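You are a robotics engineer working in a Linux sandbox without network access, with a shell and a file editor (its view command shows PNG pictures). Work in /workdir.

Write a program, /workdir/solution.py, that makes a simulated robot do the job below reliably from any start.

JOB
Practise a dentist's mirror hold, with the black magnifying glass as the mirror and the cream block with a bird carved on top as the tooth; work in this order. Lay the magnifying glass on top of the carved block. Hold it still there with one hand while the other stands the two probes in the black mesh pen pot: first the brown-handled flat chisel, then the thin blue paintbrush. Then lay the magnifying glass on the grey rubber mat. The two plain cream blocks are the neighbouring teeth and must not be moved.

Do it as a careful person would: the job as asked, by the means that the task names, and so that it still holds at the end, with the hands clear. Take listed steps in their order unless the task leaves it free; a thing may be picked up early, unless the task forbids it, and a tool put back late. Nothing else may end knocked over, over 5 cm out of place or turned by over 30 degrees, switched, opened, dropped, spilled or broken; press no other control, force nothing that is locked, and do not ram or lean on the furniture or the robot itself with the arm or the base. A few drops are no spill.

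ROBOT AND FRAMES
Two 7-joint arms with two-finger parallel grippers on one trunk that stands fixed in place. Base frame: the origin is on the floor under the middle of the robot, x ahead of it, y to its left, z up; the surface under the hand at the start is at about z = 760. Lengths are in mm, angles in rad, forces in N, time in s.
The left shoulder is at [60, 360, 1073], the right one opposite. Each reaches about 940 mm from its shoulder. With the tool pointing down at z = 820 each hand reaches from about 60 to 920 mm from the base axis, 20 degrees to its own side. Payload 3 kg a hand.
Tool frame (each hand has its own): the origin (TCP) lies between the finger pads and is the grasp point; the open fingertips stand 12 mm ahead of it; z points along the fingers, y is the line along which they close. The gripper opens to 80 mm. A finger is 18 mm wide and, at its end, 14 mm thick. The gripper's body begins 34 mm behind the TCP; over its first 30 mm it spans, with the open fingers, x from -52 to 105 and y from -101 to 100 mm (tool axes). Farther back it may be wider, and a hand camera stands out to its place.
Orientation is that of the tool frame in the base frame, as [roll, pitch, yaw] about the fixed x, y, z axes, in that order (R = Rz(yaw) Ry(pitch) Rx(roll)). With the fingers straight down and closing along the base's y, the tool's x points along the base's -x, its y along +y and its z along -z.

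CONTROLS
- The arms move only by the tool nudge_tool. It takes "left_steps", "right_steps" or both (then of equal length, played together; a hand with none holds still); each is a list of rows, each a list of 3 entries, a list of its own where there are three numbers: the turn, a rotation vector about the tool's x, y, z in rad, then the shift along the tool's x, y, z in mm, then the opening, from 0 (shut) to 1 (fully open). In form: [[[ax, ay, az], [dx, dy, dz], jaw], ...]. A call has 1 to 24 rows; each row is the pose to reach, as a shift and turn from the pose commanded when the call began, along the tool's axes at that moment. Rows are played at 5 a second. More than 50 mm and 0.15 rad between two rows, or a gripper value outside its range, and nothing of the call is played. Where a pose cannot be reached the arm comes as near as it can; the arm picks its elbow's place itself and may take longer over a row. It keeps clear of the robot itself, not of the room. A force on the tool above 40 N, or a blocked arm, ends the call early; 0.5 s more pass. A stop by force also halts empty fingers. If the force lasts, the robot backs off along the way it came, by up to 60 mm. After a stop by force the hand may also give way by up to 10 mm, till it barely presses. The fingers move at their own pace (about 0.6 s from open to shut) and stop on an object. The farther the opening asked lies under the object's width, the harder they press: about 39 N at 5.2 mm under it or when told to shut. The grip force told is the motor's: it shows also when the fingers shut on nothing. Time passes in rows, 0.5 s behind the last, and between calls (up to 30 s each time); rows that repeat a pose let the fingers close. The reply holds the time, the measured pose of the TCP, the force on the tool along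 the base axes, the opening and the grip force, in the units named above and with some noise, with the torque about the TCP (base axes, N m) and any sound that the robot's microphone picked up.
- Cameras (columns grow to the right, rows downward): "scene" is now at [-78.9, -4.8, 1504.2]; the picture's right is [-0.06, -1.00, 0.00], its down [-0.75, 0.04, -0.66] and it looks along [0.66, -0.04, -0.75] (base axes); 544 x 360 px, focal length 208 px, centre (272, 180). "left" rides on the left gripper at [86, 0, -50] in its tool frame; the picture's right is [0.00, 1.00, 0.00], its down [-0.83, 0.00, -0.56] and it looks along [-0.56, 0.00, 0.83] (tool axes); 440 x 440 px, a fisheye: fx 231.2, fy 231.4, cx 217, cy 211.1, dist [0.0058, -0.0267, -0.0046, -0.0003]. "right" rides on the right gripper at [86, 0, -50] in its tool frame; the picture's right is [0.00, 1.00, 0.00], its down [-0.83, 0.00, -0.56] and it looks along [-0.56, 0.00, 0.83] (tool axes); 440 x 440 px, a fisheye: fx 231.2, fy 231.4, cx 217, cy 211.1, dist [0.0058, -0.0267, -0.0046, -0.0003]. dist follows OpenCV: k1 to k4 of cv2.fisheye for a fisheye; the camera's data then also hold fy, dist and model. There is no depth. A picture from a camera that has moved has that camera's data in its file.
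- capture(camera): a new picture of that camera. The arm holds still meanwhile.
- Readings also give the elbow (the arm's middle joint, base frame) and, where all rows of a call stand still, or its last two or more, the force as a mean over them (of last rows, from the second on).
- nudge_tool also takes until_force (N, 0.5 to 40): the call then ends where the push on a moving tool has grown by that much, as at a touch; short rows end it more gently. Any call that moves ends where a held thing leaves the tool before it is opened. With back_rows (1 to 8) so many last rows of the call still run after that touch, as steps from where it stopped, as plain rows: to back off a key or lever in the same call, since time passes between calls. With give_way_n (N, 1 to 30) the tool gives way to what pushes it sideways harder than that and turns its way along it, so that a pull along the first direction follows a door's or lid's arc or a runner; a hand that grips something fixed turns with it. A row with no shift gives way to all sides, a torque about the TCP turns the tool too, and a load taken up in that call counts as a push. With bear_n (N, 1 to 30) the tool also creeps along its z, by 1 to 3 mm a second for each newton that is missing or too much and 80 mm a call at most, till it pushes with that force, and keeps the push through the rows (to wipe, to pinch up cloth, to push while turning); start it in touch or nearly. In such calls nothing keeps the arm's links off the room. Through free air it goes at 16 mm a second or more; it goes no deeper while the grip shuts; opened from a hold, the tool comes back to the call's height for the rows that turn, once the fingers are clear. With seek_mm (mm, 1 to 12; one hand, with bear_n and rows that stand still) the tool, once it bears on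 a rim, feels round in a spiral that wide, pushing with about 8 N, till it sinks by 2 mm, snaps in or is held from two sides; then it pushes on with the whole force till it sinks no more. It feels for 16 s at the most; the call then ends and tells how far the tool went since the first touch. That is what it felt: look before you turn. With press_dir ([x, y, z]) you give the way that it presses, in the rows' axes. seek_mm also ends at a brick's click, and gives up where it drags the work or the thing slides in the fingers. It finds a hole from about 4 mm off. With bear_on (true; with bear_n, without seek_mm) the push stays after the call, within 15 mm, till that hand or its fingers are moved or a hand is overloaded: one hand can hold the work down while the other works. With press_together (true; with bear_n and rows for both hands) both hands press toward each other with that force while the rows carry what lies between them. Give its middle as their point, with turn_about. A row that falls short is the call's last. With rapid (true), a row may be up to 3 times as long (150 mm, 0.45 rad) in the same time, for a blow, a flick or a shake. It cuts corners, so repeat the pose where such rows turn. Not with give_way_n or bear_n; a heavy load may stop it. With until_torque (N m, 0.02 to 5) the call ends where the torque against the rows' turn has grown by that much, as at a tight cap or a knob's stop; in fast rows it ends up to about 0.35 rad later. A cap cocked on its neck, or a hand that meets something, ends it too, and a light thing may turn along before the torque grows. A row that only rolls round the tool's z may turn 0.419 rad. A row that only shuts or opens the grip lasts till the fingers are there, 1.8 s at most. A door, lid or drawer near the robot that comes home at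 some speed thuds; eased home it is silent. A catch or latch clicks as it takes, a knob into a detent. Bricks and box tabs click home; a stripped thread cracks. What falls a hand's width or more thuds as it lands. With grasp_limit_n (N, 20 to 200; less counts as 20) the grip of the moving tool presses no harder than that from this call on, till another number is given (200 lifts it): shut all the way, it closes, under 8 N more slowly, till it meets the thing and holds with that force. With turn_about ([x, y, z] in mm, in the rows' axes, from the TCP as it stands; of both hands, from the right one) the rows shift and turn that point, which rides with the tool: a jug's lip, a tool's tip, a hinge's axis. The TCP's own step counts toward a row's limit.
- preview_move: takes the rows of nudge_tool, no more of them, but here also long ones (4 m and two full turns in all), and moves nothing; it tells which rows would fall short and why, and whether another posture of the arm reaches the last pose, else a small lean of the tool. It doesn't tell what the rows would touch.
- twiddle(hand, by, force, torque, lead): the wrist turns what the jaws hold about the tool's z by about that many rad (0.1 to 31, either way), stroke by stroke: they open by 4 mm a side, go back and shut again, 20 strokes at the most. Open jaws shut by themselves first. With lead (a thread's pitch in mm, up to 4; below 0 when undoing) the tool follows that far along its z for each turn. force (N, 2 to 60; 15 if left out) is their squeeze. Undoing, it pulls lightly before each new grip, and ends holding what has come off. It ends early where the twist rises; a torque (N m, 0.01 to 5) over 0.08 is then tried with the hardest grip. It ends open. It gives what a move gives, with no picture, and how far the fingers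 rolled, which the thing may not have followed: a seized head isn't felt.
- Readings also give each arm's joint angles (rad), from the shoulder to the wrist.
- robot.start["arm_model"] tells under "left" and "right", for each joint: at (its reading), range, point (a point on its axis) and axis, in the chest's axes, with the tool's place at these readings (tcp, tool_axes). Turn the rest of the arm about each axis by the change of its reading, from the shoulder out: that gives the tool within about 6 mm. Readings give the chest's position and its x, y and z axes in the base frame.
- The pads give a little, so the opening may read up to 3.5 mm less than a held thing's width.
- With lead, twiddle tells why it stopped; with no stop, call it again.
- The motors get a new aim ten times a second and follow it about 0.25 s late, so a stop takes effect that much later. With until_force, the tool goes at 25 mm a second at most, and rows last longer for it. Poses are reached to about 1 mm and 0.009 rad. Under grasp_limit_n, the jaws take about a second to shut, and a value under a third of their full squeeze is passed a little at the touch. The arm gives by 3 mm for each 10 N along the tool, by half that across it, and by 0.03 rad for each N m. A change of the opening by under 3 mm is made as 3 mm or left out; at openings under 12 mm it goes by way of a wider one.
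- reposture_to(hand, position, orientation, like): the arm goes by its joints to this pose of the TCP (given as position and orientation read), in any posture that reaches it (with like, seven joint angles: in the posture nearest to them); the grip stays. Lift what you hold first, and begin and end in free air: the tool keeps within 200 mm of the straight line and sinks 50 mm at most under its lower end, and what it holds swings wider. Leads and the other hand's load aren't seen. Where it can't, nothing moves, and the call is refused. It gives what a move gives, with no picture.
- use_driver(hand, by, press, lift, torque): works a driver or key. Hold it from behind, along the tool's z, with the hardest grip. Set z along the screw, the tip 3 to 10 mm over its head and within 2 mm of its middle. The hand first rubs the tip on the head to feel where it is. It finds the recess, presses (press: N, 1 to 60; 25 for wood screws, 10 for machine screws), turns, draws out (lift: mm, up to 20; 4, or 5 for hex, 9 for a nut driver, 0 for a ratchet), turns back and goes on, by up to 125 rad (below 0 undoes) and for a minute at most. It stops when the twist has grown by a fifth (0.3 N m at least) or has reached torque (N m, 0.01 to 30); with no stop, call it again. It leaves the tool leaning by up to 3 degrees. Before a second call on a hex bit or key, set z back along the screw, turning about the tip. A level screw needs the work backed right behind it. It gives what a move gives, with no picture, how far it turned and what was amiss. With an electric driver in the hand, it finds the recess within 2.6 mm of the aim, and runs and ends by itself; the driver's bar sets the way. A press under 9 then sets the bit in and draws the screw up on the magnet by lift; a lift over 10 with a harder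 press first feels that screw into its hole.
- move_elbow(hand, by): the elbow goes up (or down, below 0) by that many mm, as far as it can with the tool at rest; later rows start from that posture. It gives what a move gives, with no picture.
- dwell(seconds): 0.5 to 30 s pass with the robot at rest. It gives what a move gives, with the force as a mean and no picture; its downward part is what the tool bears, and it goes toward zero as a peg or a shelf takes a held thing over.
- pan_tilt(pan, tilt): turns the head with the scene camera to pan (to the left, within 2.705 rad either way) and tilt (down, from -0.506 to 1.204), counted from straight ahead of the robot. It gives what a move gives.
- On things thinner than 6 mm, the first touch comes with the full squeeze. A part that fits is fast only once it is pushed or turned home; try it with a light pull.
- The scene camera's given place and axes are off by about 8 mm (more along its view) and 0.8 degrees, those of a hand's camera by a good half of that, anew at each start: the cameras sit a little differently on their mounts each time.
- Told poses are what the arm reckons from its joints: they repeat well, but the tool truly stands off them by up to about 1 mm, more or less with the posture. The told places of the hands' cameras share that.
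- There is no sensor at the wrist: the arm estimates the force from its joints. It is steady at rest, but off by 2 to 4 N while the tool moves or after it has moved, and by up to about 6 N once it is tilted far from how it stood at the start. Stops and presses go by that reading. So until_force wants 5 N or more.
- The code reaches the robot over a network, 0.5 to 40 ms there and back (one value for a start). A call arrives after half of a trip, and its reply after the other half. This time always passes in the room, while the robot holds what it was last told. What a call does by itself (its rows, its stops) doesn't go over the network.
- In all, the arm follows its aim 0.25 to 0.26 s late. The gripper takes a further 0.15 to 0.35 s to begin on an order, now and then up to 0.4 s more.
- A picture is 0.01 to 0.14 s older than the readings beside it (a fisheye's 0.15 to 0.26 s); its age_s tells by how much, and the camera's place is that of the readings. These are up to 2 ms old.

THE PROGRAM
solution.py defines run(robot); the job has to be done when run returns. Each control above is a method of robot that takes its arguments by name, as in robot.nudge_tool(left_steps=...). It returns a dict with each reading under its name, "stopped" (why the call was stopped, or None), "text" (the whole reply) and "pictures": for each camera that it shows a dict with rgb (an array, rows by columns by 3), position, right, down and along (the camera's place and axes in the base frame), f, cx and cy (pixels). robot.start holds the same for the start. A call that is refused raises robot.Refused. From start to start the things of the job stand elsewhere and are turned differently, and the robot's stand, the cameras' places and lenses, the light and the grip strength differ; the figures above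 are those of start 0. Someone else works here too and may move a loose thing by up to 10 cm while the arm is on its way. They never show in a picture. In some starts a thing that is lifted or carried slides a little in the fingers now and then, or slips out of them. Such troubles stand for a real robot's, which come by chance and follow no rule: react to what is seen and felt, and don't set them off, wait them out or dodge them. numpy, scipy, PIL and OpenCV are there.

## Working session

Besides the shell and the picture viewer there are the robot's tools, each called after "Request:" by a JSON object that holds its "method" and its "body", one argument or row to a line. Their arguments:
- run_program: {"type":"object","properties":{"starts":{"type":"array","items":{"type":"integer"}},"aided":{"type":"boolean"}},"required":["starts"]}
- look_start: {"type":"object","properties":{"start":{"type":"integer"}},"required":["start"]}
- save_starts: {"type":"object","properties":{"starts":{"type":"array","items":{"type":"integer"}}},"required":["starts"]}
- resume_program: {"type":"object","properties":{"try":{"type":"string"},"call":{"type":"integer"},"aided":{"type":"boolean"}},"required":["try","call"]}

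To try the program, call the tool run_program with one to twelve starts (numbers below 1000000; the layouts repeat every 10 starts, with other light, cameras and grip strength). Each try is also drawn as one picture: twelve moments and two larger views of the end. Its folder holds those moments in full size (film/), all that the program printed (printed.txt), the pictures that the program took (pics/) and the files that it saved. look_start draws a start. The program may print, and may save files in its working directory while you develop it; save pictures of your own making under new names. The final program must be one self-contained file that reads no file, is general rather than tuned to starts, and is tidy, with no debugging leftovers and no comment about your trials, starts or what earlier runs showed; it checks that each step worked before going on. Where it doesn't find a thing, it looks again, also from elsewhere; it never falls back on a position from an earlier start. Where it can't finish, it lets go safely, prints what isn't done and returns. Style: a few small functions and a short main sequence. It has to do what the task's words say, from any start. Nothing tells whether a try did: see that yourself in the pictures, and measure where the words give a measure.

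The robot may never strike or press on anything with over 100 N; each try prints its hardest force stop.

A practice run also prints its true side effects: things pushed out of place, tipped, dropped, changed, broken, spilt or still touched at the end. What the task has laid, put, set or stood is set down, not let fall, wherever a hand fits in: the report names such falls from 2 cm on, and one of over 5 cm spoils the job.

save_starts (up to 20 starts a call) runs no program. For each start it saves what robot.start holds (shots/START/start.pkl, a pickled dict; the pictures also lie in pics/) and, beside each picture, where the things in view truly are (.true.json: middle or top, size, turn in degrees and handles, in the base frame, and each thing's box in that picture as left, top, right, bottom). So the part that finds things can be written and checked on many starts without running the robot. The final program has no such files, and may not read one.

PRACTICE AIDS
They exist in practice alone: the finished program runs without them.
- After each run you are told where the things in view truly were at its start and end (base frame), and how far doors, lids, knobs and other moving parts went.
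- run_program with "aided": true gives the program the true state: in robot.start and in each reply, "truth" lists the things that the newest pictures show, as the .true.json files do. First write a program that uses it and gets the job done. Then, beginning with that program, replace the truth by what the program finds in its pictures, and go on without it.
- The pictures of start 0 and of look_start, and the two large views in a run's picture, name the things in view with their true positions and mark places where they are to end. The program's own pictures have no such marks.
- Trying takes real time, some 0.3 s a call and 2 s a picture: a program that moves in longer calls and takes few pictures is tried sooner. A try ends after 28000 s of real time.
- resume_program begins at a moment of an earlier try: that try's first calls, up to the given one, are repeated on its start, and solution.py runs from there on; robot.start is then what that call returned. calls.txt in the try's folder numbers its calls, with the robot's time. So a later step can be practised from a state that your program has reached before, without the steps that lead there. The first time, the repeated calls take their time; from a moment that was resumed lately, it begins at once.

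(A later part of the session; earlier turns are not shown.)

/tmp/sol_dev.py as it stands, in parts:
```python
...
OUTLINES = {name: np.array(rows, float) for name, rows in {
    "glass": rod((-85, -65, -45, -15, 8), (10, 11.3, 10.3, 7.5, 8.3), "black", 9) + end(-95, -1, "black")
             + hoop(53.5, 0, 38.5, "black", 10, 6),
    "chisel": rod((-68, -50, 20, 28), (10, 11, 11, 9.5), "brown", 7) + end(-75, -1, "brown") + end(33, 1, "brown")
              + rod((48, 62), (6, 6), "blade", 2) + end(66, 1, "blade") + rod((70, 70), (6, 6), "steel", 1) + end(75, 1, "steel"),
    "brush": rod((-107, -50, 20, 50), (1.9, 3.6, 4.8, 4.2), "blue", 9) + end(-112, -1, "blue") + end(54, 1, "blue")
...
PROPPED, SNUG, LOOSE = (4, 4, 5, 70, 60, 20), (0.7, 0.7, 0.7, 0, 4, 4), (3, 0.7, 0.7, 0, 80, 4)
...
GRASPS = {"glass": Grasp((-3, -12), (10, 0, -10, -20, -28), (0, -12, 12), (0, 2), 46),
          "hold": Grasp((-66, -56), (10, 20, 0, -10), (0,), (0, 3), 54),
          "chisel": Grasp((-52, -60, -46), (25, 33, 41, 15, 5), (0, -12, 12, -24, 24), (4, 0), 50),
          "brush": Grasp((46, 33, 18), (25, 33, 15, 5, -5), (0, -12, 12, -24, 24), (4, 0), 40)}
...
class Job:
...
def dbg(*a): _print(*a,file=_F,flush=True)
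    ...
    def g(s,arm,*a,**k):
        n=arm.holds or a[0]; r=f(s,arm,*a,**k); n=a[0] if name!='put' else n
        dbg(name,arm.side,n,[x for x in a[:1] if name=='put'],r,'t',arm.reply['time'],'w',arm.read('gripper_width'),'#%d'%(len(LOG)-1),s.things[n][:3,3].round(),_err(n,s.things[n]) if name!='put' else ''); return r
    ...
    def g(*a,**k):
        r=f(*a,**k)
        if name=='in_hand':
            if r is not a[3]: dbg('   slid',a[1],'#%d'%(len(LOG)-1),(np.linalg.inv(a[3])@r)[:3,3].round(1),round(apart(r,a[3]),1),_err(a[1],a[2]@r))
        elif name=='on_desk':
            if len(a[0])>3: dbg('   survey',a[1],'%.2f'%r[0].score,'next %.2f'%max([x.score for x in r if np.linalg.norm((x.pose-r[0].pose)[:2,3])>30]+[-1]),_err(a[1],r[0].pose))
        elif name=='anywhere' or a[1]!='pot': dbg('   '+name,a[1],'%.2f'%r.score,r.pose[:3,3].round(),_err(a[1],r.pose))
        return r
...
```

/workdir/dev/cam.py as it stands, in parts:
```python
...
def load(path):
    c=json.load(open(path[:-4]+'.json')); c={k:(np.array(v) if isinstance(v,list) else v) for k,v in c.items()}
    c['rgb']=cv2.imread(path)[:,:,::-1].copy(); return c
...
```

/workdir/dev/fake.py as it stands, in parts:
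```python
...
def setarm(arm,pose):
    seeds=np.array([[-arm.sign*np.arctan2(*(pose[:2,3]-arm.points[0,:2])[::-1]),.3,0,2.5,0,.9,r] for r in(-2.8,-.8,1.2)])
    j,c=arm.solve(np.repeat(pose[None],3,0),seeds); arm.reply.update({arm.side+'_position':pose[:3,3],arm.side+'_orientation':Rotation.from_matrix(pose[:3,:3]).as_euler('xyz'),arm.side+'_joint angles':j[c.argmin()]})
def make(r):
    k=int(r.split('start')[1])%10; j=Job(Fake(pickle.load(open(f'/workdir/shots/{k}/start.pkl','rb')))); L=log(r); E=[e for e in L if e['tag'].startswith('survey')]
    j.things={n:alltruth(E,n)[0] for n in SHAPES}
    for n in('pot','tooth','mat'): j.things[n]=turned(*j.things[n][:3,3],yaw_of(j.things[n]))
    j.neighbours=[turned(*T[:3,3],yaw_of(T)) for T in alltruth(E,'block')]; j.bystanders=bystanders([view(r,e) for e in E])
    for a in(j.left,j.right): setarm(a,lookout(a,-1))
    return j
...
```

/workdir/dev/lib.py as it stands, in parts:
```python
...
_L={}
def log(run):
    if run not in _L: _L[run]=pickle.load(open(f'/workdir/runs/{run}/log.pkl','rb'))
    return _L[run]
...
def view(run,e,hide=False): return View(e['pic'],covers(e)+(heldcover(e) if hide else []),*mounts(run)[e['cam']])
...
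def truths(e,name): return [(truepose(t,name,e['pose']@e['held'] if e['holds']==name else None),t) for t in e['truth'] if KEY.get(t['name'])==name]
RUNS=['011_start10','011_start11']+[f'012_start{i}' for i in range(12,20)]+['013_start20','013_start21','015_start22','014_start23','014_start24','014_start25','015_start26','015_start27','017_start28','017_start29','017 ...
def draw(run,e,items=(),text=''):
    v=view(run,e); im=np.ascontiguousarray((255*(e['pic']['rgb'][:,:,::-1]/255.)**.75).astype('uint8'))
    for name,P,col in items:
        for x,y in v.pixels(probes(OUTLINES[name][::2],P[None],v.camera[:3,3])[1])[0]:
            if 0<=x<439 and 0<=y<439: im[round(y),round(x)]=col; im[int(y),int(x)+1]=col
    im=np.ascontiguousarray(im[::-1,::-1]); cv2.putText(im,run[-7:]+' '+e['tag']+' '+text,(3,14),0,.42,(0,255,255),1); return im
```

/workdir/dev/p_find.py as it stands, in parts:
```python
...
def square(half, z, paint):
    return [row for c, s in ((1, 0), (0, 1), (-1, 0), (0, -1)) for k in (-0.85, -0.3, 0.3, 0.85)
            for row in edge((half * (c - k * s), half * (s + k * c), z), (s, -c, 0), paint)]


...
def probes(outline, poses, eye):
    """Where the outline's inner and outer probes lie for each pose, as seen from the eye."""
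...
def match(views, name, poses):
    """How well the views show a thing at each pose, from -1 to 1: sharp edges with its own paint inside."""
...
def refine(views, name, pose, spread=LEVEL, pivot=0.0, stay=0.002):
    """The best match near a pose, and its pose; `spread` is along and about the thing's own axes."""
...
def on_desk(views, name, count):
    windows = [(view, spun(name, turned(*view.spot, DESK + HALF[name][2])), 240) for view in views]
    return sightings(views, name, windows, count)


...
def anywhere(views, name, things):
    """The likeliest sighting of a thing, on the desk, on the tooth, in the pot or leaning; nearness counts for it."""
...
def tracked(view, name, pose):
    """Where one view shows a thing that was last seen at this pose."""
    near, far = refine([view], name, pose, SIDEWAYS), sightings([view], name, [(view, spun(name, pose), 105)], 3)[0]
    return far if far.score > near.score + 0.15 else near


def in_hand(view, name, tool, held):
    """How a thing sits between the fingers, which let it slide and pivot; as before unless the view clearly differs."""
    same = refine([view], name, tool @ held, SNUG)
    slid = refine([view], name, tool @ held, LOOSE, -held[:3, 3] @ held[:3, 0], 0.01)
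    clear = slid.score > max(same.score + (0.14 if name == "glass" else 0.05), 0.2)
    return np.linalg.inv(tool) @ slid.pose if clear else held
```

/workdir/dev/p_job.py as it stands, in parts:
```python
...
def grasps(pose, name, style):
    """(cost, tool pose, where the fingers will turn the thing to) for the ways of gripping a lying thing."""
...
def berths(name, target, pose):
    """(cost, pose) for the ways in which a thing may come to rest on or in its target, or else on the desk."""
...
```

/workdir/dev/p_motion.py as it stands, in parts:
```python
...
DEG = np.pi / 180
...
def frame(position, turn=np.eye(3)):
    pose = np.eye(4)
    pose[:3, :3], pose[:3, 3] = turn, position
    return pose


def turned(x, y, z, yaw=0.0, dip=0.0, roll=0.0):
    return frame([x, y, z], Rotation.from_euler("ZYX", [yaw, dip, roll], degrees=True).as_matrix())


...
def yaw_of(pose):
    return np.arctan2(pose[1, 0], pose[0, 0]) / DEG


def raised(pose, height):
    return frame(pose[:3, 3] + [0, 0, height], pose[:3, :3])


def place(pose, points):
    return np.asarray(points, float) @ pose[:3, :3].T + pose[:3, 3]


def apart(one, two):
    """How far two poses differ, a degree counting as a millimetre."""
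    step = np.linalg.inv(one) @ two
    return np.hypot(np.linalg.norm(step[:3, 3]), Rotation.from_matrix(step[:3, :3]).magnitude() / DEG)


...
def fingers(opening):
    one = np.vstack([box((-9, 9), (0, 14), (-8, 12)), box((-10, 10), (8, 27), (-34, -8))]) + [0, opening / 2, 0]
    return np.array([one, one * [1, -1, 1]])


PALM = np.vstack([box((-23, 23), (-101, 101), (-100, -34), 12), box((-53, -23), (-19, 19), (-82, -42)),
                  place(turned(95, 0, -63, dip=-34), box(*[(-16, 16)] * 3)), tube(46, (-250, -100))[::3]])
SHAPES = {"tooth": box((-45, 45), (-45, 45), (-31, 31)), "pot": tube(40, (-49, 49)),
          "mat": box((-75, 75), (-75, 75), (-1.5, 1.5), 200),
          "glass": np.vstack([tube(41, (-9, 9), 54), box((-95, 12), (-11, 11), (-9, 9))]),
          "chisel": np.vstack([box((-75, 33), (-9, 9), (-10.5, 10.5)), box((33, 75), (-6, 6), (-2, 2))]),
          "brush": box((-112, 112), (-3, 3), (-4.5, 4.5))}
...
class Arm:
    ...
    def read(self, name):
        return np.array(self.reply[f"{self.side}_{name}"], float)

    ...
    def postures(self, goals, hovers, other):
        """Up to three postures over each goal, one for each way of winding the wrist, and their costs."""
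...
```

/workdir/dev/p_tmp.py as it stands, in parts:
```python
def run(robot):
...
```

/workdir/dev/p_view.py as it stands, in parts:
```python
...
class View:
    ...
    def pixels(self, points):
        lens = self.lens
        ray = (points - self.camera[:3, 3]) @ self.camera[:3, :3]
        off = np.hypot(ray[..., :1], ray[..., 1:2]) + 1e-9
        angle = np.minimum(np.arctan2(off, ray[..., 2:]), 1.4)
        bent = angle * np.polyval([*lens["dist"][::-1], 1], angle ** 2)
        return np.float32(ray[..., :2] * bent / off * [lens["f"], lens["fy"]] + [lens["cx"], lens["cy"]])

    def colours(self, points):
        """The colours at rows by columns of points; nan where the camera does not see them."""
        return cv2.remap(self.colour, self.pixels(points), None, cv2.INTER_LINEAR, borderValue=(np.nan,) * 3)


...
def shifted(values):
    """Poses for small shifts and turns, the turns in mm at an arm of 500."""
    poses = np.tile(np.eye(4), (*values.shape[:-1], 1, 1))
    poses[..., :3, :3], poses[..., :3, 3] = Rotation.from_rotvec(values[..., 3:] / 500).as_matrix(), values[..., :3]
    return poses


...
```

View /tmp/m.png

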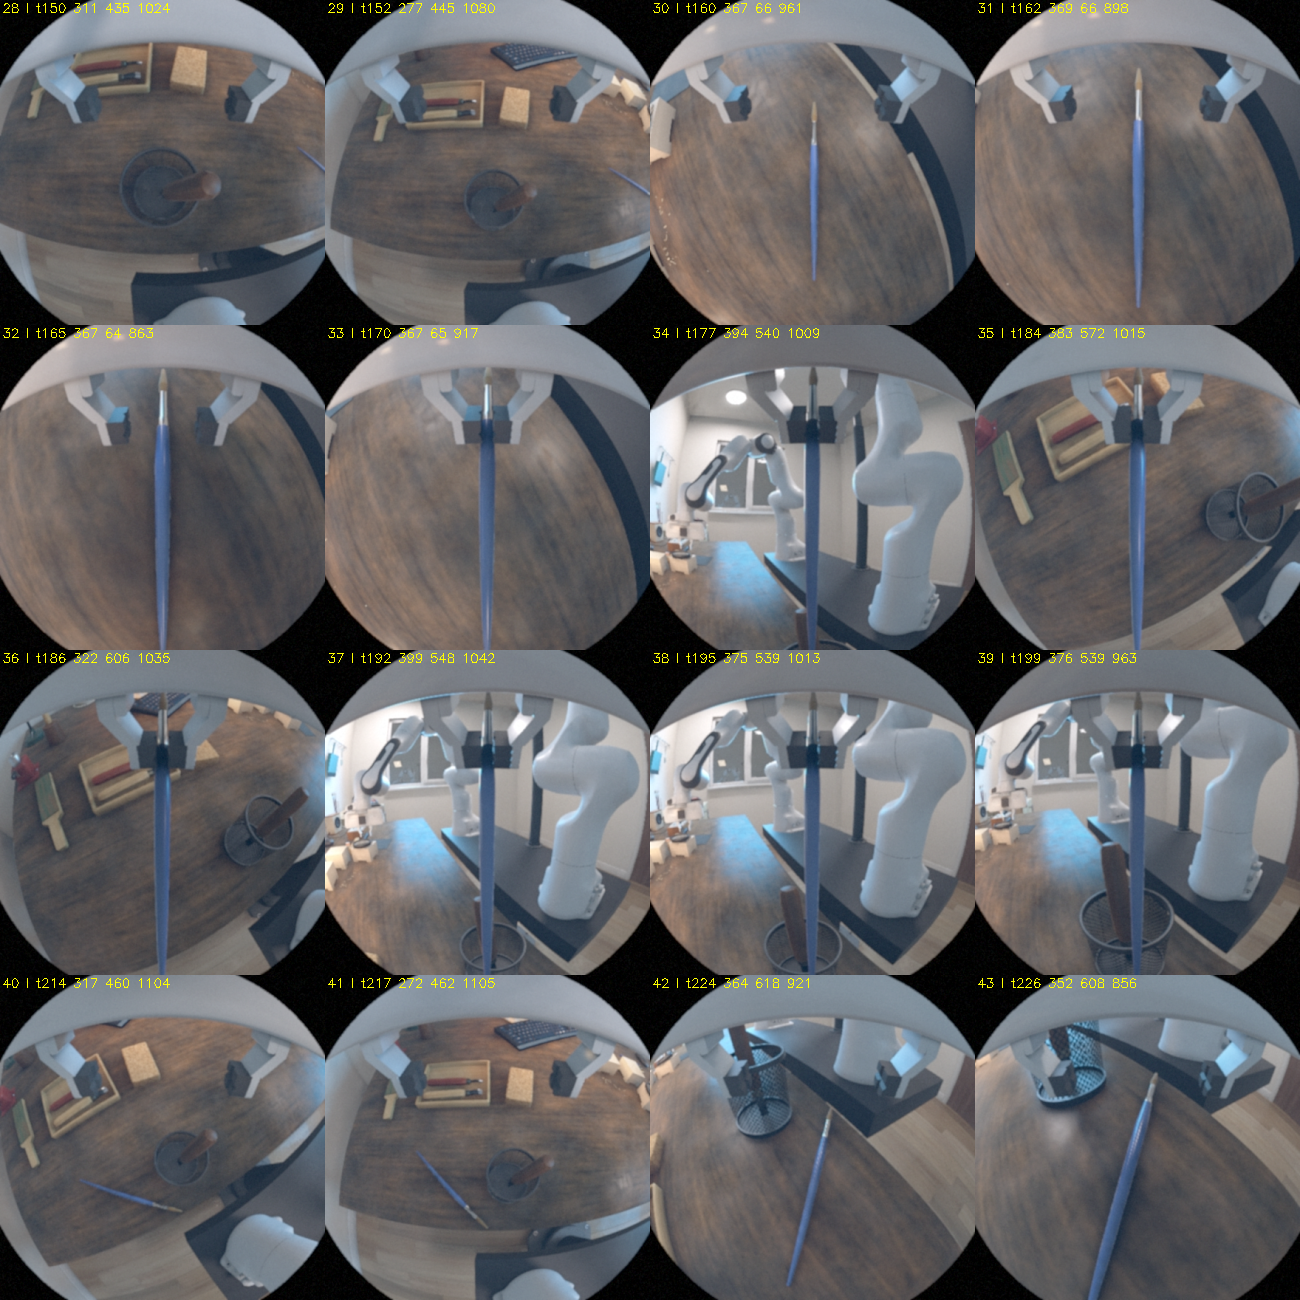

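```bash
cd /workdir; cat >> dev/lib.py <<'EOF'
RUNS+=[f'020_start{i}' for i in (32,33,34,35,37)]+[f'023_start{i}' for i in (102,103,106,109)]
def frompics(run):
    import json
    F=[f for f in sorted(glob.glob(f'/workdir/runs/{run}/pics/*.png')) if '/000_' not in f]; L=[]
    cam=frame([86,0,-50],Rotation.from_matrix(np.array([[0,1,0],[-.829,0,-.559],[-.559,0,.829]]).T).as_matrix())
    s=pickle.load(open('/workdir/shots/0/start.pkl','rb')); p=s['pictures']['left']
    cam=np.linalg.inv(frame(s['left_position'],Rotation.from_euler('xyz',s['left_orientation']).as_matrix()))@frame(p['position'],np.array([p[k] for k in('right','down','along')]).T)
    for k,f in enumerate(F):
        p=json.load(open(f[:-4]+'.json')); p['rgb']=cv2.imread(f)[:,:,::-1].copy()
        pose=frame(p['position'],np.array([p[k] for k in('right','down','along')]).T)@np.linalg.inv(cam); pose[:3,:3]=Rotation.from_matrix(pose[:3,:3]).as_matrix()
        L.append(dict(tag='survey' if k<10 else '',cam=f.split('_')[-1][:-4],pic=p,pose=pose,width=80,truth=[],holds=None))
    _L[run]=L; return L
EOF
cat > dev/sl.py <<'EOF'
exec(open('/workdir/dev/lib.py').read())
for name in('brush','chisel'):
  print(name)
  for r in RUNS:
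    L=log(r); seq=[]; first=None
    for k,e in enumerate(L):
        if e['holds']!=name: first=None; continue
        t=truths(e,name)
        if not t: continue
        if first is None: first=e['held']; seq.append('|lean %.0f'%(np.arcsin(first[2,0])/DEG))
        T=np.linalg.inv(e['pose'])@t[0][0]; c=np.linalg.inv(first)@T
        grip=-first[:3,3]@first[:3,0]; g=place(np.linalg.inv(T),[0,0,0]); g0=place(np.linalg.inv(first),[0,0,0])
        ang=lambda H:np.arctan2(H[2,0],H[0,0])/DEG
        seq.append('%.0f,%.0f'%(g[0]-g0[0],(ang(T)-ang(first)+180)%360-180))
    print(r[-3:],' '.join(seq))
EOF
python dev/sl.py
```

```text
brush
t10 |lean -25 1,2 0,-2 1,-2 1,-2 |lean -33 1,-0 1,0 0,0 0,-0 1,-0
t11 |lean -25 0,-0 2,-4 1,-4 1,-4 1,-4
t12 |lean -25 1,-0 |lean 11 13,35 14,34 -32,-38 7,22
t13 |lean -25 0,0 0,0 -0,0 -0,-0 1,0
t14 |lean -5 0,-0 -1,-0 -1,-0 -1,-0 -0,0
t15 |lean -25 0,0 -1,-0 1,0 0,0 0,-0
t16 |lean -25 -0,-0 1,0 1,0 1,0 0,0
t17 |lean -25 -1,0 -0,0 0,0 -0,0 -0,0
t18 |lean -33 6,17 7,16 6,16 7,16 7,16
t19 |lean -25 0,0 -0,0 -0,0 -1,0 -1,-0
t20 |lean -25 1,-3 1,-3 1,-3 |lean -33 0,1 2,0 2,0 2,-0
t21 |lean -25 0,-0 0,0 0,0 0,-0
t22 |lean -25 3,-3 3,-1 3,-1 4,-2 3,-2 3,-2
t23 |lean -25 -6,-13 3,13 3,13 3,12
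t24 |lean -5 3,0 2,-1 2,-1 3,-0
t25 |lean -25 -0,0 1,-0 0,0 1,0
t26 |lean -25 1,-0 1,-0 2,1 1,0 2,0 2,1
t27 |lean -25 0,-0 0,-0 1,0 0,-0 0,0 0,0
t28 |lean -33 4,2 3,-2 3,-2 3,-3
t29 |lean -25 2,-0 |lean -33 4,20 5,21 3,13 3,13
t30 |lean -25 2,-3 2,-3 1,-3 |lean -33 0,0 1,0 1,0 1,-0
t32 |lean -25 1,2 1,-2 -0,-2 -0,-2
t33 |lean -25 1,0 1,0 1,0 0,-0
t34 |lean -5 3,-0 3,-0 3,0 4,0
t35 |lean -25 1,0 1,0 1,0 1,-0
t37 |lean -25 2,0 2,0 2,-0 2,-0
102 |lean -25 1,-0 1,-5 1,-5 0,-5
103 |lean -25 -0,-2 0,-5 3,10 3,10
106 |lean -25 -1,-1
109 |lean -25 1,-0 1,-0 1,-0 1,0
chisel
t10 |lean 15 1,-0 1,0 1,-0 1,0 1,-0
t11 |lean 25 -1,-0 -1,0 -0,0 0,0 0,0
t12 |lean 25 -0,0 -0,2 -2,3 -2,2 -2,2
t13 |lean 33 1,-0 1,-0 1,-0 2,0 1,0
t14 |lean 33 -2,-0 -1,0 -2,-0 -2,0 -2,0
t15 |lean 25 -0,-0 -0,0 -1,0 -0,0 0,0
t16 |lean 25 -1,0 -2,4 -3,4 -2,5 -2,5
t17 |lean 25 0,-0 0,0 0,-0 0,-0 1,-0
t18 |lean 25 -0,0 -0,-0 0,0 0,0 -0,0
t19 |lean 15 -0,-0 1,0 0,0 0,1 1,0
t20 |lean 15 -3,0 -116,-13
t21 |lean 25 -0,-0 0,-0 -0,0 1,0
t22 |lean 25 -2,-0 -1,0 -1,0 -2,2 -3,3 -3,3
t23 |lean 25 0,-0 0,1 0,0
t24 |lean 25 -4,-1 -5,-0 -5,-0 -5,-1
t25 |lean 25 -2,-0 -2,0 -2,0 -2,0
t26 |lean 15 -3,0 -3,-1 -2,-0 -3,0 -3,0
t27 |lean 25 1,0 1,0 1,0 0,0 -0,-0 1,-0
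t28 |lean 25 2,-0 2,0 2,0 2,0
t29 |lean 15 -0,0 -1,2 -1,2 -1,2
t30 |lean 15 0,-0 1,0 1,0 1,-0
t32 |lean 25 -1,-0 -1,3 -4,4 -4,4
t33 |lean 25 -4,-0 -3,-0 -3,0 -3,0
t34 |lean 33 -5,-0 -7,2 -8,2 -7,2
t35 |lean 25 -4,0 -5,1 -4,0 -5,0
t37 |lean 15 0,-0 0,0 -0,0 -0,0
102 |lean 25 1,-0 -1,3 -1,3 -1,3
103 |lean 25 1,-0 2,-6 -0,4 -0,4
106 |lean 15 -2,-0 -1,0 -1,-0 -2,-0
109 |lean 15 -0,-0 -1,0 -1,-0 -0,0
```

```bash
cd /workdir; cat > dev/rp.py <<'EOF'
exec(open('/workdir/dev/lib.py').read())
import warnings; warnings.simplefilter('ignore')
def moved(held,s,a):
    g=-held[:3,3]@held[:3,0]; return held@turned(g,0,0,0,a)@turned(-g+s,0,0)
def case(run,k0,k1,name='brush'):
    L=frompics(run); e=L[k0]; e['width']=40; v=view(run,e)
    best=on_desk([view(run,L[k0-1])],name,10)[0].pose; P=refine([v],name,best).pose
    P=P@turned(46,0,0); tool=raised(e['pose'],-6); P=turned(*P[:3,3],yaw_of(tool)+180*round((yaw_of(P)-yaw_of(tool))/180))@turned(-46,0,0)
    held=np.linalg.inv(tool)@P; held[1,3]=0
    for k in range(k0+1,k1): L[k]['width']=7
    return L,held
if __name__=='__main__':
  for run,k0,k1 in(('022_start109',32,40),('022_start102',32,41)):
    L,h0=case(run,k0,k1); held=h0; print(run,'lean %.0f'%(np.arcsin(h0[2,0])/DEG),h0[:3,3].round())
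    for k in range(k0+1,k1):
        v=view(run,L[k]); held=in_hand(v,'brush',L[k]['pose'],held); c=np.linalg.inv(h0)@held
        g=-h0[:3,3]@h0[:3,0]; S=np.arange(-70,31,3); A=np.arange(-30,31,2)
        M=match([v],'brush',np.array([L[k]['pose']@moved(h0,s,a) for s in S for a in A])).reshape(len(S),len(A)); i,j=np.unravel_index(M.argmax(),M.shape)
        print(k,'est slide %.0f pivot %.0f'%(place(c,[g,0,0])[0]-g,-np.arcsin(c[2,0])/DEG),'grid best',S[i],A[j],'%.2f'%M.max(),'by pivot',' '.join('%.0f'%(100*x) for x in M.max(0)[5:-5:2]))
EOF
python dev/rp.py
```

```text
022_start109 lean -25 [37.  0. 29.]
33 est slide 0 pivot 0 grid best -1 -30 0.42 by pivot 30 25 24 29 32 27 25 20 12 7 6
34 est slide 0 pivot -17 grid best 23 -26 0.45 by pivot 38 34 32 32 26 24 21 8 4 -6 -6
35 est slide -1 pivot -8 grid best -1 -24 0.57 by pivot 56 54 53 48 47 45 44 28 17 10 5
36 est slide -1 pivot -8 grid best -1 -30 0.52 by pivot 49 46 46 48 44 40 35 22 18 12 10
37 est slide -1 pivot -8 grid best 23 -26 0.45 by pivot 38 38 39 40 33 30 25 14 8 -1 -5
38 est slide -1 pivot -8 grid best 11 -22 0.40 by pivot 38 36 37 39 32 27 24 12 6 -2 -3
39 est slide -1 pivot -8 grid best 23 -26 0.39 by pivot 38 35 37 34 33 29 24 12 9 5 -2
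022_start102 lean -25 [35.  0. 29.]
33 est slide -0 pivot 0 grid best -1 -26 0.42 by pivot 37 28 24 17 6 0 -8 -6 -5 -3 -4
34 est slide -0 pivot 0 grid best -13 14 -0.05 by pivot -20 -21 -19 -19 -17 -23 -11 -12 -12 -10 -7
35 est slide -3 pivot -29 grid best 8 26 -0.06 by pivot -33 -37 -35 -31 -27 -24 -16 -21 -17 -12 -9
36 est slide -3 pivot -29 grid best 26 28 -0.04 by pivot -31 -28 -23 -22 -14 -16 -12 -11 -9 -9 -6
37 est slide -3 pivot -29 grid best 23 -28 0.03 by pivot -19 -25 -24 -19 -18 -14 -15 -15 -16 -12 -14
38 est slide -3 pivot -29 grid best 2 -30 0.37 by pivot 20 9 1 -12 -13 -17 -16 -13 -16 -11 -19
39 est slide -3 pivot -29 grid best 2 -26 0.36 by pivot 18 16 -8 -6 -9 -15 -19 -11 -24 -19 -16
40 est slide -3 pivot -29 grid best 5 -30 0.36 by pivot 23 18 -12 -11 -18 -19 -16 -23 -19 -20 -16
```

```bash
cd /workdir; cat > dev/rp2.py <<'EOF'
exec(open('/workdir/dev/rp.py').read().split("if __name__")[0])
ims=[]
for run,ks in(('022_start109',(33,34,39)),('022_start102',(33,34,39))):
    L,h0=case(run,32,41)
    for k in ks:
        e=L[k]; v=view(run,e); s=refine([v],'brush',e['pose']@h0,SNUG); o=OUTLINES['brush']
        i,u=(v.colours(x)[0] for x in probes(o,s.pose[None],v.camera[:3,3]))
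        print(run[-3:],k,'%.2f'%s.score,'inner',np.nanmedian(i[:36],0).round(2),'outer',np.nanmedian(u[:36],0).round(2),'n',np.isfinite(i+u)[:,0].sum())
        im=draw(run,e,[('brush',s.pose,(0,255,0))]); ims.append(cv2.resize(im[60:,165:280],None,fx=1.85,fy=1.85,interpolation=cv2.INTER_CUBIC))
cv2.imwrite('/tmp/m.png',np.hstack(ims))
EOF
python dev/rp2.py
```

```text
109 33 0.61 inner [0.02 0.65 0.03] outer [-0.07  0.11  0.  ] n 43
109 34 0.33 inner [-0.22  0.79  0.01] outer [ 0.23  0.31 -0.02] n 42
109 39 0.37 inner [-0.24  0.85  0.01] outer [-0.31  0.47 -0.02] n 38
102 33 0.58 inner [0.23 0.87 0.04] outer [ 0.01  0.02 -0.  ] n 34
102 34 -0.13 inner [-0.15  0.36 -0.01] outer [ 0.28  0.34 -0.02] n 26
102 39 -0.21 inner [-0.11  0.44 -0.  ] outer [ 0.05  0.29 -0.02] n 31
```

View /tmp/m.png

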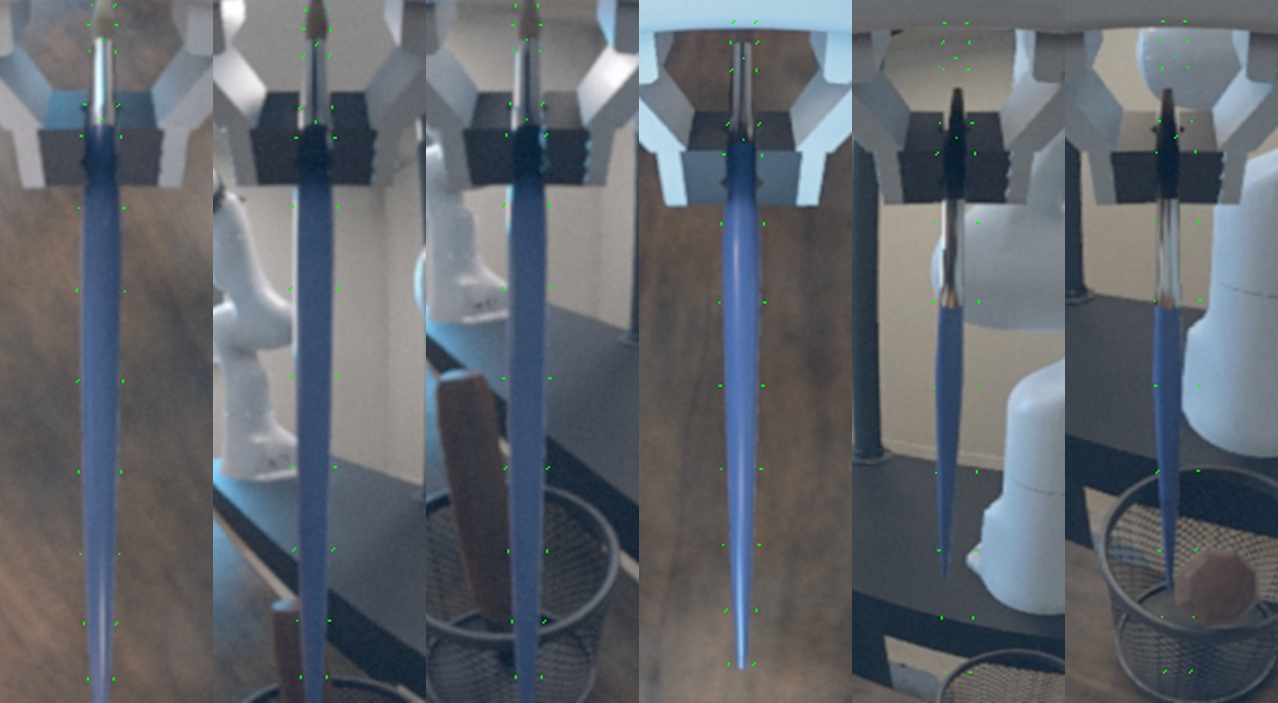

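```bash
cd /workdir; awk '$2>186 && $2<232{print $4}' runs/022_start103/calls.txt | uniq -c | awk '{printf "%s:%s ",$1,substr($2,1,4)}'; echo; cat > dev/rp3.py <<'EOF'
exec(open('/workdir/dev/fake.py').read())
exec(open('/workdir/dev/rp.py').read().split("if __name__")[0].split('\n',1)[1])
def setup(run,ref,ks,kg):
    j=make(ref); L,held=case(run,kg,kg+2); V=[view(run,L[k]) for k in ks]
    j.things['pot']=tracked(V[0],'pot',j.things['pot']).pose
    j.things['chisel']=anywhere(V,'chisel',j.things).pose
    j.things['glass']=turned(*j.things['tooth'][:3,3]+[0,0,38.5],90)@turned(-27,0,0)
    setarm(j.right,grasps(j.things['glass'],'glass',GRASPS['hold'])[0][1]); setarm(j.left,L[kg+1]['pose'])
    j.left.holds,j.left.held='brush',held; return j
if __name__=='__main__':
  for run,ref,ks,kg in(('022_start103','023_start103',(33,34),37),('022_start109','023_start109',(40,41),52)):
    j=setup(run,ref,ks,kg); C=j.things['chisel']; P=j.things['pot']; print('foot',(place(C,[75,0,0])-P[:3,3]).round(),'top',(place(C,[-75,0,0])-P[:3,3]).round())
    O=[(c,p@np.linalg.inv(j.left.held),p) for c,p in berths('brush','pot',P)]
    ch,pot=cKDTree(place(C,SHAPES['chisel'])),cKDTree(place(P,SHAPES['pot'])); hand=np.vstack([PALM,*fingers(40)]); br=place(j.left.held,SHAPES['brush'])
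    G=np.array([[min(t.query(place(raised(o[1],h),b))[0].min() for h in(0,40,80)) for t in(ch,pot) for b in(br,hand)] for o in O])
    ik=np.isfinite(j.left.postures(np.array([o[1] for o in O]),np.array([raised(o[1],110) for o in O]),j.right)[1].reshape(-1,3)).any(1)
    print('ik',ik.sum(),'of',len(O),'ok brush-chisel, hand-chisel, brush-pot, hand-pot',(G[ik]>6).sum(0),'all',(G[ik]>6).all(1).sum(),'best',G[ik].min(1).max().round(1))
EOF
python dev/rp3.py
```

```text
3:nudg 1:dwel 1:capt 1:prev 1:nudg 1:dwel 1:capt 1:nudg 1:dwel 1:capt 5:nudg 1:prev 1:nudg 1:dwel 1:capt 1:prev 1:nudg 1:dwel 1:capt 1:prev 1:nudg 1:dwel 1:capt 1:nudg 1:dwel 1:capt 1:nudg 1:dwel 1:capt 3:nudg 1:dwel 1:capt 1:prev 1:nudg 1:dwel 1:capt 
foot [-21.  -8. -51.] top [32. 15. 87.]
ik 221 of 288 ok brush-chisel, hand-chisel, brush-pot, hand-pot [  0 205 166 221] all 0 best 5.0
foot [  1.  -9. -46.] top [  4. -36. 102.]
ik 167 of 288 ok brush-chisel, hand-chisel, brush-pot, hand-pot [ 89  75 129 167] all 31 best 15.1
```

```bash
cd /workdir; cat > dev/hb.py <<'EOF'
exec(open('/workdir/dev/rp.py').read().split("if __name__")[0])
def held_brush(view, tool, held, dbg=None):
    eye, angles = place(np.linalg.inv(tool), view.camera[:3, 3]), np.arange(-52, 20, 0.25) * DEG
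    fan = np.broadcast_arrays(eye[0] + 100 * np.sin(angles)[:, None], [-10, -2, -1, 0, 1, 2, 10], eye[2] + 100 * np.cos(angles)[:, None])
    blue = view.colours(place(tool, np.stack(fan, -1)))[..., 1]
    middle = blue[:, 1:-1].max(1)
    votes = np.tanh(np.minimum(middle - np.nanpercentile(middle, 75) + A, middle - blue[:, [0, -1]].mean(1) - B) / C)
    grip = turned(-held[:3, 3] @ held[:3, 0], 0, 0)
    moves = np.array(list(product(range(-60, 11, 2), range(-50, 21))))
    poses = held @ grip @ shifted(np.insert(moves * [1, 500 * DEG], [1, 1, 1, 2], 0, 1)*[0,0,0,0,1,0]) @ np.linalg.inv(grip) @ shifted(np.insert(moves * [1, 0], [1, 1, 1, 2], 0, 1))
    ends = poses[:, None, :3, 3] + poses[:, None, :3, 0] * [[54], [-112]] - eye
    covered = np.diff(np.interp(np.arctan2(ends[..., 0], ends[..., 2]), angles, np.nancumsum(votes)))[:, 0]
    k=np.argmax(covered - np.abs(moves) @ D - E * moves.any(1))
    if dbg is not None: dbg.append((votes,moves[k]))
    return poses[k]
A,B,C,D,E=.3,.08,.08,(.3,.6),4
def tiperr(H,T): d=place(H,[-112,0,0])-place(T,[-112,0,0]); return (d@T[:3,:3])[[0,2]]
def data():
    out=[]
    for r in RUNS:
        L=log(r); seq=None
        for k,e in enumerate(L):
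            if e['holds']!='brush': seq=None; continue
            t=truths(e,'brush')
            if seq is None: seq=[]; out.append((r,e['held'],seq))
            seq.append((k,view(r,e),e['pose'],np.linalg.inv(e['pose'])@t[0][0] if t else None))
    for run,k1 in(('022_start109',40),('022_start102',44)):
        L,h0=case(run,32,k1); out.append((run,h0,[(k,view(run,L[k]),L[k]['pose'],h0 if '109' in run else None) for k in range(33,k1)]))
    return out
if __name__=='__main__':
  for r,h0,seq in data():
    h=ho=h0; s=[]
    for k,v,tool,T in seq:
        d=[]; h=held_brush(v,tool,h,d); ho=in_hand(v,'brush',tool,ho)
        c=np.linalg.inv(h0)@h; g=-h0[:3,3]@h0[:3,0]
        s.append(('(%.0f,%.0f)'%(place(c,[g,0,0])[0]-g,-np.arcsin(c[2,0])/DEG) if d[0][1].any() else '')+('%.0f/%.0f'%(tiperr(h,T)[1],tiperr(ho,T)[1]) if T is not None else '?'))
    print(r[-3:],' '.join(s))
EOF
python dev/hb.py
```

```text
t10 3/3 -4/-4 -5/-5 -4/-4
t10 (0,-9)-25/-0 (-0,-2)-6/-0 -5/0 (-0,-0)-0/-0 -0/-0
t11 0/0 -10/-10 -10/-10 -10/-10 -9/-8
t12 -1/-1
t12 64/25 -62/-23 (6,-46)-110/-97 -50/9
t13 -0/-0 1/1 1/1 -0/-0 1/1
t14 -0/-0 0/0 0/0 0/0 0/0
t15 0/0 0/0 1/1 1/1 -0/-0
t16 -0/-0 -0/-0 -0/-0 1/1 1/1
t17 0/0 1/1 1/1 0/0 -0/-0
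t18 (0,-18)-0/3 -3/1 -3/1 -2/2 -2/1
t19 (0,-13)-36/0 (-0,-5)-12/-18 -13/-19 -13/-19 -13/-19
t20 -7/-7 -7/-7 -7/-7
t20 2/2 -1/-1 -1/-1 -1/-1
t21 -1/-1 -0/-0 -0/-0 -1/-1
t22 -6/-6 -3/-3 -4/-4 -6/-6 -5/-5 -5/-5
t23 (0,-13)-51/-49 -2/-1 -4/-2 -3/-2
t24 -0/-0 -1/-1 -1/-1 -0/-0
t25 -0/-0 -1/-1 0/0 -0/-0
t26 -0/-0 -1/-1 1/1 -1/-1 -0/-0 1/1
t27 -0/-0 -1/-1 -0/-0 -1/-1 0/0 -0/-0
t28 3/8 (-0,3)2/-1 3/-1 2/-2
t29 -0/-0
t29 (0,-19)0/2 -0/1 -17/-16 -17/-16
t30 -6/-6 -8/-8 -6/-6
t30 (0,-6)-17/-0 (-0,-1)-2/0 -2/0 -3/-1
t32 (-0,-10)-24/3 -32/-4 (-2,-7)-25/-5 -24/-5
t33 -1/-1 0/0 0/0 -1/-1
t34 -0/-0 -0/-13 -0/-13 0/-13
t35 0/0 -0/-0 0/-12 -1/-13
t37 -0/-0 0/0 -0/-0 0/0
102 -1/-1 -13/-13 -12/-12 -14/-14
103 -2/-2 -13/-34 20/-3 20/-3
106 -4/-13
109 -0/-0 -1/-1 -0/-0 -1/-1
109 0/0 0/-46 0/-23 0/-23 0/-23 0/-23 0/-23
102 (-0,-11)? (-35,-49)? ? (-37,-42)? ? (-39,-40)? ? (-38,-36)? ? ? ?
```

```bash
cd /workdir; cat > dev/hb2.py <<'EOF'
exec(open('/workdir/dev/hb.py').read().split("if __name__=='__main__':\n  for r,h0")[0])
D_=data(); pick=[('011_start10',1,0),('012_start19',0,0),('012_start19',0,2),('017_start30',1,0),('020_start32',0,0),('020_start32',0,3),('023_start103',0,1),('023_start103',0,2),('012_start18',0,0),('022_start102',0,1),('022_start102',0,6)]
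ims=[]
for run,n,i in pick:
    r,h0,seq=[d for d in D_ if d[0]==run][n]; k,v,tool,T=seq[i]; d=[]; held_brush(v,tool,h0,d)
    eye=place(np.linalg.inv(tool), v.camera[:3, 3]); a=np.arange(-52,20,.125)*DEG
    fan=np.stack(np.broadcast_arrays(eye[0]+100*np.sin(a)[:,None],np.arange(-13,13,.3),eye[2]+100*np.cos(a)[:,None]),-1)
    im=cv2.remap((255*(v.lens['rgb'][:,:,::-1]/255.)**.7).astype('uint8'),v.pixels(place(tool,fan)),None,cv2.INTER_LINEAR)
    col=v.colours(place(tool,fan)); g=np.zeros((len(a),31,3),'uint8'); g[:,15]=70; g[:,30]=70
    for y,b in enumerate(col[:,37:50,1].max(1)):
        if np.isfinite(b): g[y,int(np.clip(b*22,0,29))]=255
    for y,b in enumerate(col[:,[10,77],1].mean(1)):
        if np.isfinite(b): g[y,int(np.clip(b*22,0,29))]=(0,0,255)
    ims.append(np.hstack([im,g]))
cv2.imwrite('/tmp/m.png',np.hstack(ims))
EOF
python dev/hb2.py
```

```text
(no output)
```

View /tmp/m.png

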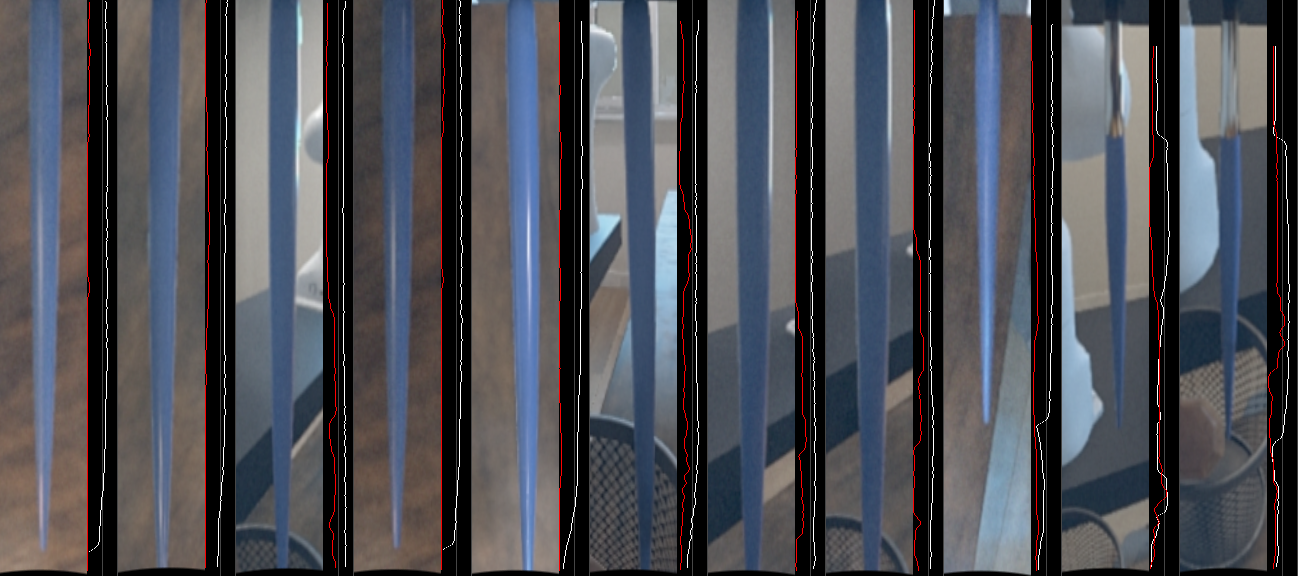

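```bash
cd /workdir; cat > dev/hb3.py <<'EOF'
exec(open('/workdir/dev/hb.py').read().split("if __name__=='__main__':\n  for r,h0")[0])
HANDLE=(-112, -107, -50, 20, 54), (1.2, 1.9, 3.6, 4.8, 4.2)
def measure(view,tool):
    eye, angles = place(np.linalg.inv(tool), view.camera[:3, 3]) * [1, 0, 1], np.arange(-50, 20, 0.5) * DEG
    rays = np.stack([np.sin(angles), 0 * angles, np.cos(angles)], 1)
    blue = view.colours(place(tool, eye + 100 * rays[:, None] + np.outer(np.linspace(-13, 13, 105), [0, 1, 0])))[..., 1]
    ground, peak = blue[:, [0, -1]].max(1), blue[:, 36:-36].max(1)
    level = np.nanpercentile(peak, 75)
    widths = (blue > (peak + ground)[:, None] / 2).sum(1) / 4 * (peak > np.maximum(ground + 0.12, level - 0.6 - angles / 3))
    return eye,rays,np.where(ground < level - 0.2,widths,np.nan)
def model(poses,eye,rays):
    rays, eyes = rays @ poses[:, :3, :3], np.einsum("ni,nij->nj", eye - poses[:, :3, 3], poses[:, :3, :3])[:, None]
    depths = -eyes[..., 2] / rays[..., 2]
    return np.interp(eyes[..., 0] + depths * rays[..., 0], *HANDLE, 0, 0) * 200 / np.abs(depths)
MOVES=np.array(list(product(range(-60, 11, 2), range(-50, 21))))
def held_brush(view,tool,held,dbg=None,m=None):
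    eye,rays,widths=m or measure(view,tool)
    grip = -held[:3, 3] @ held[:3, 0]
    poses = held @ turned(grip,0,0) @ shifted(np.outer(MOVES[:,1],[0,0,0,0,500*DEG,0])) @ shifted(np.outer(MOVES[:,0]-grip,[1,0,0,0,0,0]))
    misfit = np.nansum(np.minimum(np.maximum(np.abs(model(poses,eye,rays)*K - widths)-DB,0), CAP), 1)
    k=np.argmin(misfit + np.abs(MOVES) @ D + E * MOVES.any(1))
    if dbg is not None: dbg.append((widths,MOVES[k]))
    return poses[k]
K,DB,CAP,D,E=1,.5,2.5,(.6,.8),10
if __name__=='__main__':
  D_=[(r,h0,[(k,measure(v,tool),tool,T) for k,v,tool,T in seq]) for r,h0,seq in data()]; pickle.dump(D_,open('/tmp/hb.pkl','wb'))
  R=np.array([m[2]/model(T[None],*m[:2])[0] for r,h0,seq in D_ for k,m,tool,T in seq if T is not None and apart(T,h0)<4]); R[~np.isfinite(R)]=np.nan
  for q in(10,50,90): print(q,np.nanpercentile(R,q,axis=0)[5::10].round(2))
  for r,h0,seq in D_:
    h=h0; s=[]
    for k,m,tool,T in seq:
        d=[]; h=held_brush(None,tool,h,d,m); c=np.linalg.inv(h0)@h; g=-h0[:3,3]@h0[:3,0]
        s.append(('(%.0f,%.0f)'%(place(c,[g,0,0])[0]-g,-np.arcsin(c[2,0])/DEG) if d[0][1].any() else '')+('%.0f'%tiperr(h,T)[1] if T is not None else '?'))
    if any('(' in x or x=='?' or abs(float(x))>8 for x in s): print(r[-3:],' '.join(s))
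EOF
python dev/hb3.py
```

```text
10 [0.76 0.72 0.76 0.75 0.72 0.72 0.7  0.71 0.71 0.72 0.62 0.67 0.66 0.61]
50 [0.88 0.86 0.87 0.86 0.86 0.85 0.83 0.82 0.83 0.86 0.87 0.86 0.84 0.82]
90 [1.34 1.12 1.14 0.98 0.95 0.93 0.93 0.91 0.92 0.95 0.95 0.96 1.02 1.1 ]
t10 (-0,-7)-16 -24 -24 (-2,-4)-15
t10 (0,-4)-11 -11 -11 -11 (10,-4)-10
t11 (0,-6)-16 -26 -26 -26 (0,-29)-85
t12 (0,-4)-11
t12 (0,-33)-9 (2,-42)35 (3,-47)-119 -60
t13 (0,-4)-11 -10 -10 -11 (0,-14)-38
t14 (10,-4)-8 (18,-4)-7 -7 -7 -7
t15 (0,-6)-16 -16 -16 -16 -17
t16 (0,-9)-25 -25 -25 -24 (0,-15)-40
t17 (10,-2)-5 (20,-3)-6 -7 -7 -7
t18 (0,-22)-11 -14 -14 -13 -13
t19 (4,-4)-11 (14,-12)-29 -29 -30 -30
t20 (10,-3)-14 -14 (10,-1)-9
t21 (0,-6)-17 -17 -17 -17
t22 (0,-3)-15 -12 -12 -14 -13 -13
t23 (2,-14)-52 -5 -6 -6
t24 (10,-3)-6 -7 -8 (20,-3)-6
t25 -0 (8,-3)-9 -8 -8
t26 (0,-6)-17 -17 -16 -17 -16 -16
t27 (10,-2)-6 (10,-5)-14 -13 -14 -13 -13
t28 3 (-0,-6)-22 -22 -23
t29 (2,-4)-11
t29 (-0,-22)-8 -8 -25 -25
t30 (0,-14)-44 (-0,-4)-18 -17
t30 (6,-2)-6 (16,-3)-7 -7 -8
t32 3 (0,-5)-18 -19 -18
t33 (0,-6)-17 -16 -16 -17
t34 (10,-1)-3 (16,-1)-2 -2 (26,3)5
t35 (-0,-3)-8 -8 -8 (0,-6)-17
t37 (10,-2)-5 (20,-2)-5 -5 -5
102 (-0,-4)-12 -24 -23 -24
103 (0,-7)-21 (-19,-18)-64 -32 -32
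106 (0,-4)-15
109 (10,-1)-3 (20,-2)-6 -5 -5
109 (10,-2)-5 (20,-12)-29 (20,2)5 5 5 (30,2)5 5
102 (-0,-11)? (-37,-44)? (-37,-39)? ? ? ? ? ? ? ? ?
```

```bash
cd /workdir; cat > dev/hb4.py <<'EOF'
exec(open('/workdir/dev/hb3.py').read().split("if __name__=='__main__':\n  D_")[0])
MOVES=np.array(list(product(range(-60, 1, 2), range(-50, 21))))
def held_brush(held,m,K,DB,CAP,D,E):
    eye,rays,widths=m
    grip = -held[:3, 3] @ held[:3, 0]
    poses = held @ turned(grip,0,0) @ shifted(np.outer(MOVES[:,1],[0,0,0,0,500*DEG,0])) @ shifted(np.outer(MOVES[:,0]-grip,[1,0,0,0,0,0]))
    w=model(poses,eye,rays)*K
    misfit = np.nansum(np.clip(np.abs(w - widths)-DB*w,0,CAP), 1)
    k=np.argmin(misfit + np.abs(MOVES) @ D + E * MOVES.any(1))
    return poses[k],MOVES[k].any()
D_=pickle.load(open('/tmp/hb.pkl','rb'))
def ev(P,show=False):
    errs=[]
    for r,h0,seq in D_:
        h=h0; s=[]
        for k,m,tool,T in seq:
            h,mv=held_brush(h,m,*P); c=np.linalg.inv(h0)@h; g=-h0[:3,3]@h0[:3,0]
            s.append(('(%.0f,%.0f)'%(place(c,[g,0,0])[0]-g,-np.arcsin(c[2,0])/DEG) if mv else '')+('%.0f'%tiperr(h,T)[1] if T is not None else '?'))
            if T is not None and r[-3:]!='t12' and apart(T,h0)<60: errs.append(min(abs(tiperr(h,T)[1]),40))
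        if show and any('(' in x or x=='?' or abs(float(x))>8 for x in s): print(r[-3:],' '.join(s))
    return np.mean(np.square(errs))**.5,int(np.sum(np.array(errs)>15))
res=[(ev(P),P) for P in product((.82,.86),(.12,.2),(1.,2.),((.3,.4),(.4,1.)),(3,10))]
res.sort()
for x in res[:4]+res[-2:]: print(x)
ev(res[0][1],True)
EOF
python dev/hb4.py
```

```text
((np.float64(5.755407307044924), 4), (0.82, 0.2, 1.0, (0.3, 0.4), 10))
((np.float64(5.755407307044924), 4), (0.86, 0.2, 1.0, (0.4, 1.0), 10))
((np.float64(5.892347389786), 4), (0.86, 0.2, 1.0, (0.3, 0.4), 10))
((np.float64(5.896808845702025), 5), (0.82, 0.2, 1.0, (0.4, 1.0), 3))
((np.float64(11.55089794310641), 20), (0.82, 0.2, 2.0, (0.3, 0.4), 3))
((np.float64(13.6357851694791), 22), (0.86, 0.2, 2.0, (0.3, 0.4), 3))
t11 0 -10 -10 -10 -9
t12 (0,-25)10 (1,-34)16 (3,-46)-119 -59
t18 (0,-15)8 6 6 7 6
t23 (0,-12)-48 0 -1 -1
t29 (0,-18)3 2 -15 -15
102 -1 -13 -12 -14
103 -2 -13 20 20
102 ? (-39,-38)? ? ? ? ? ? ? ? ? ?
```

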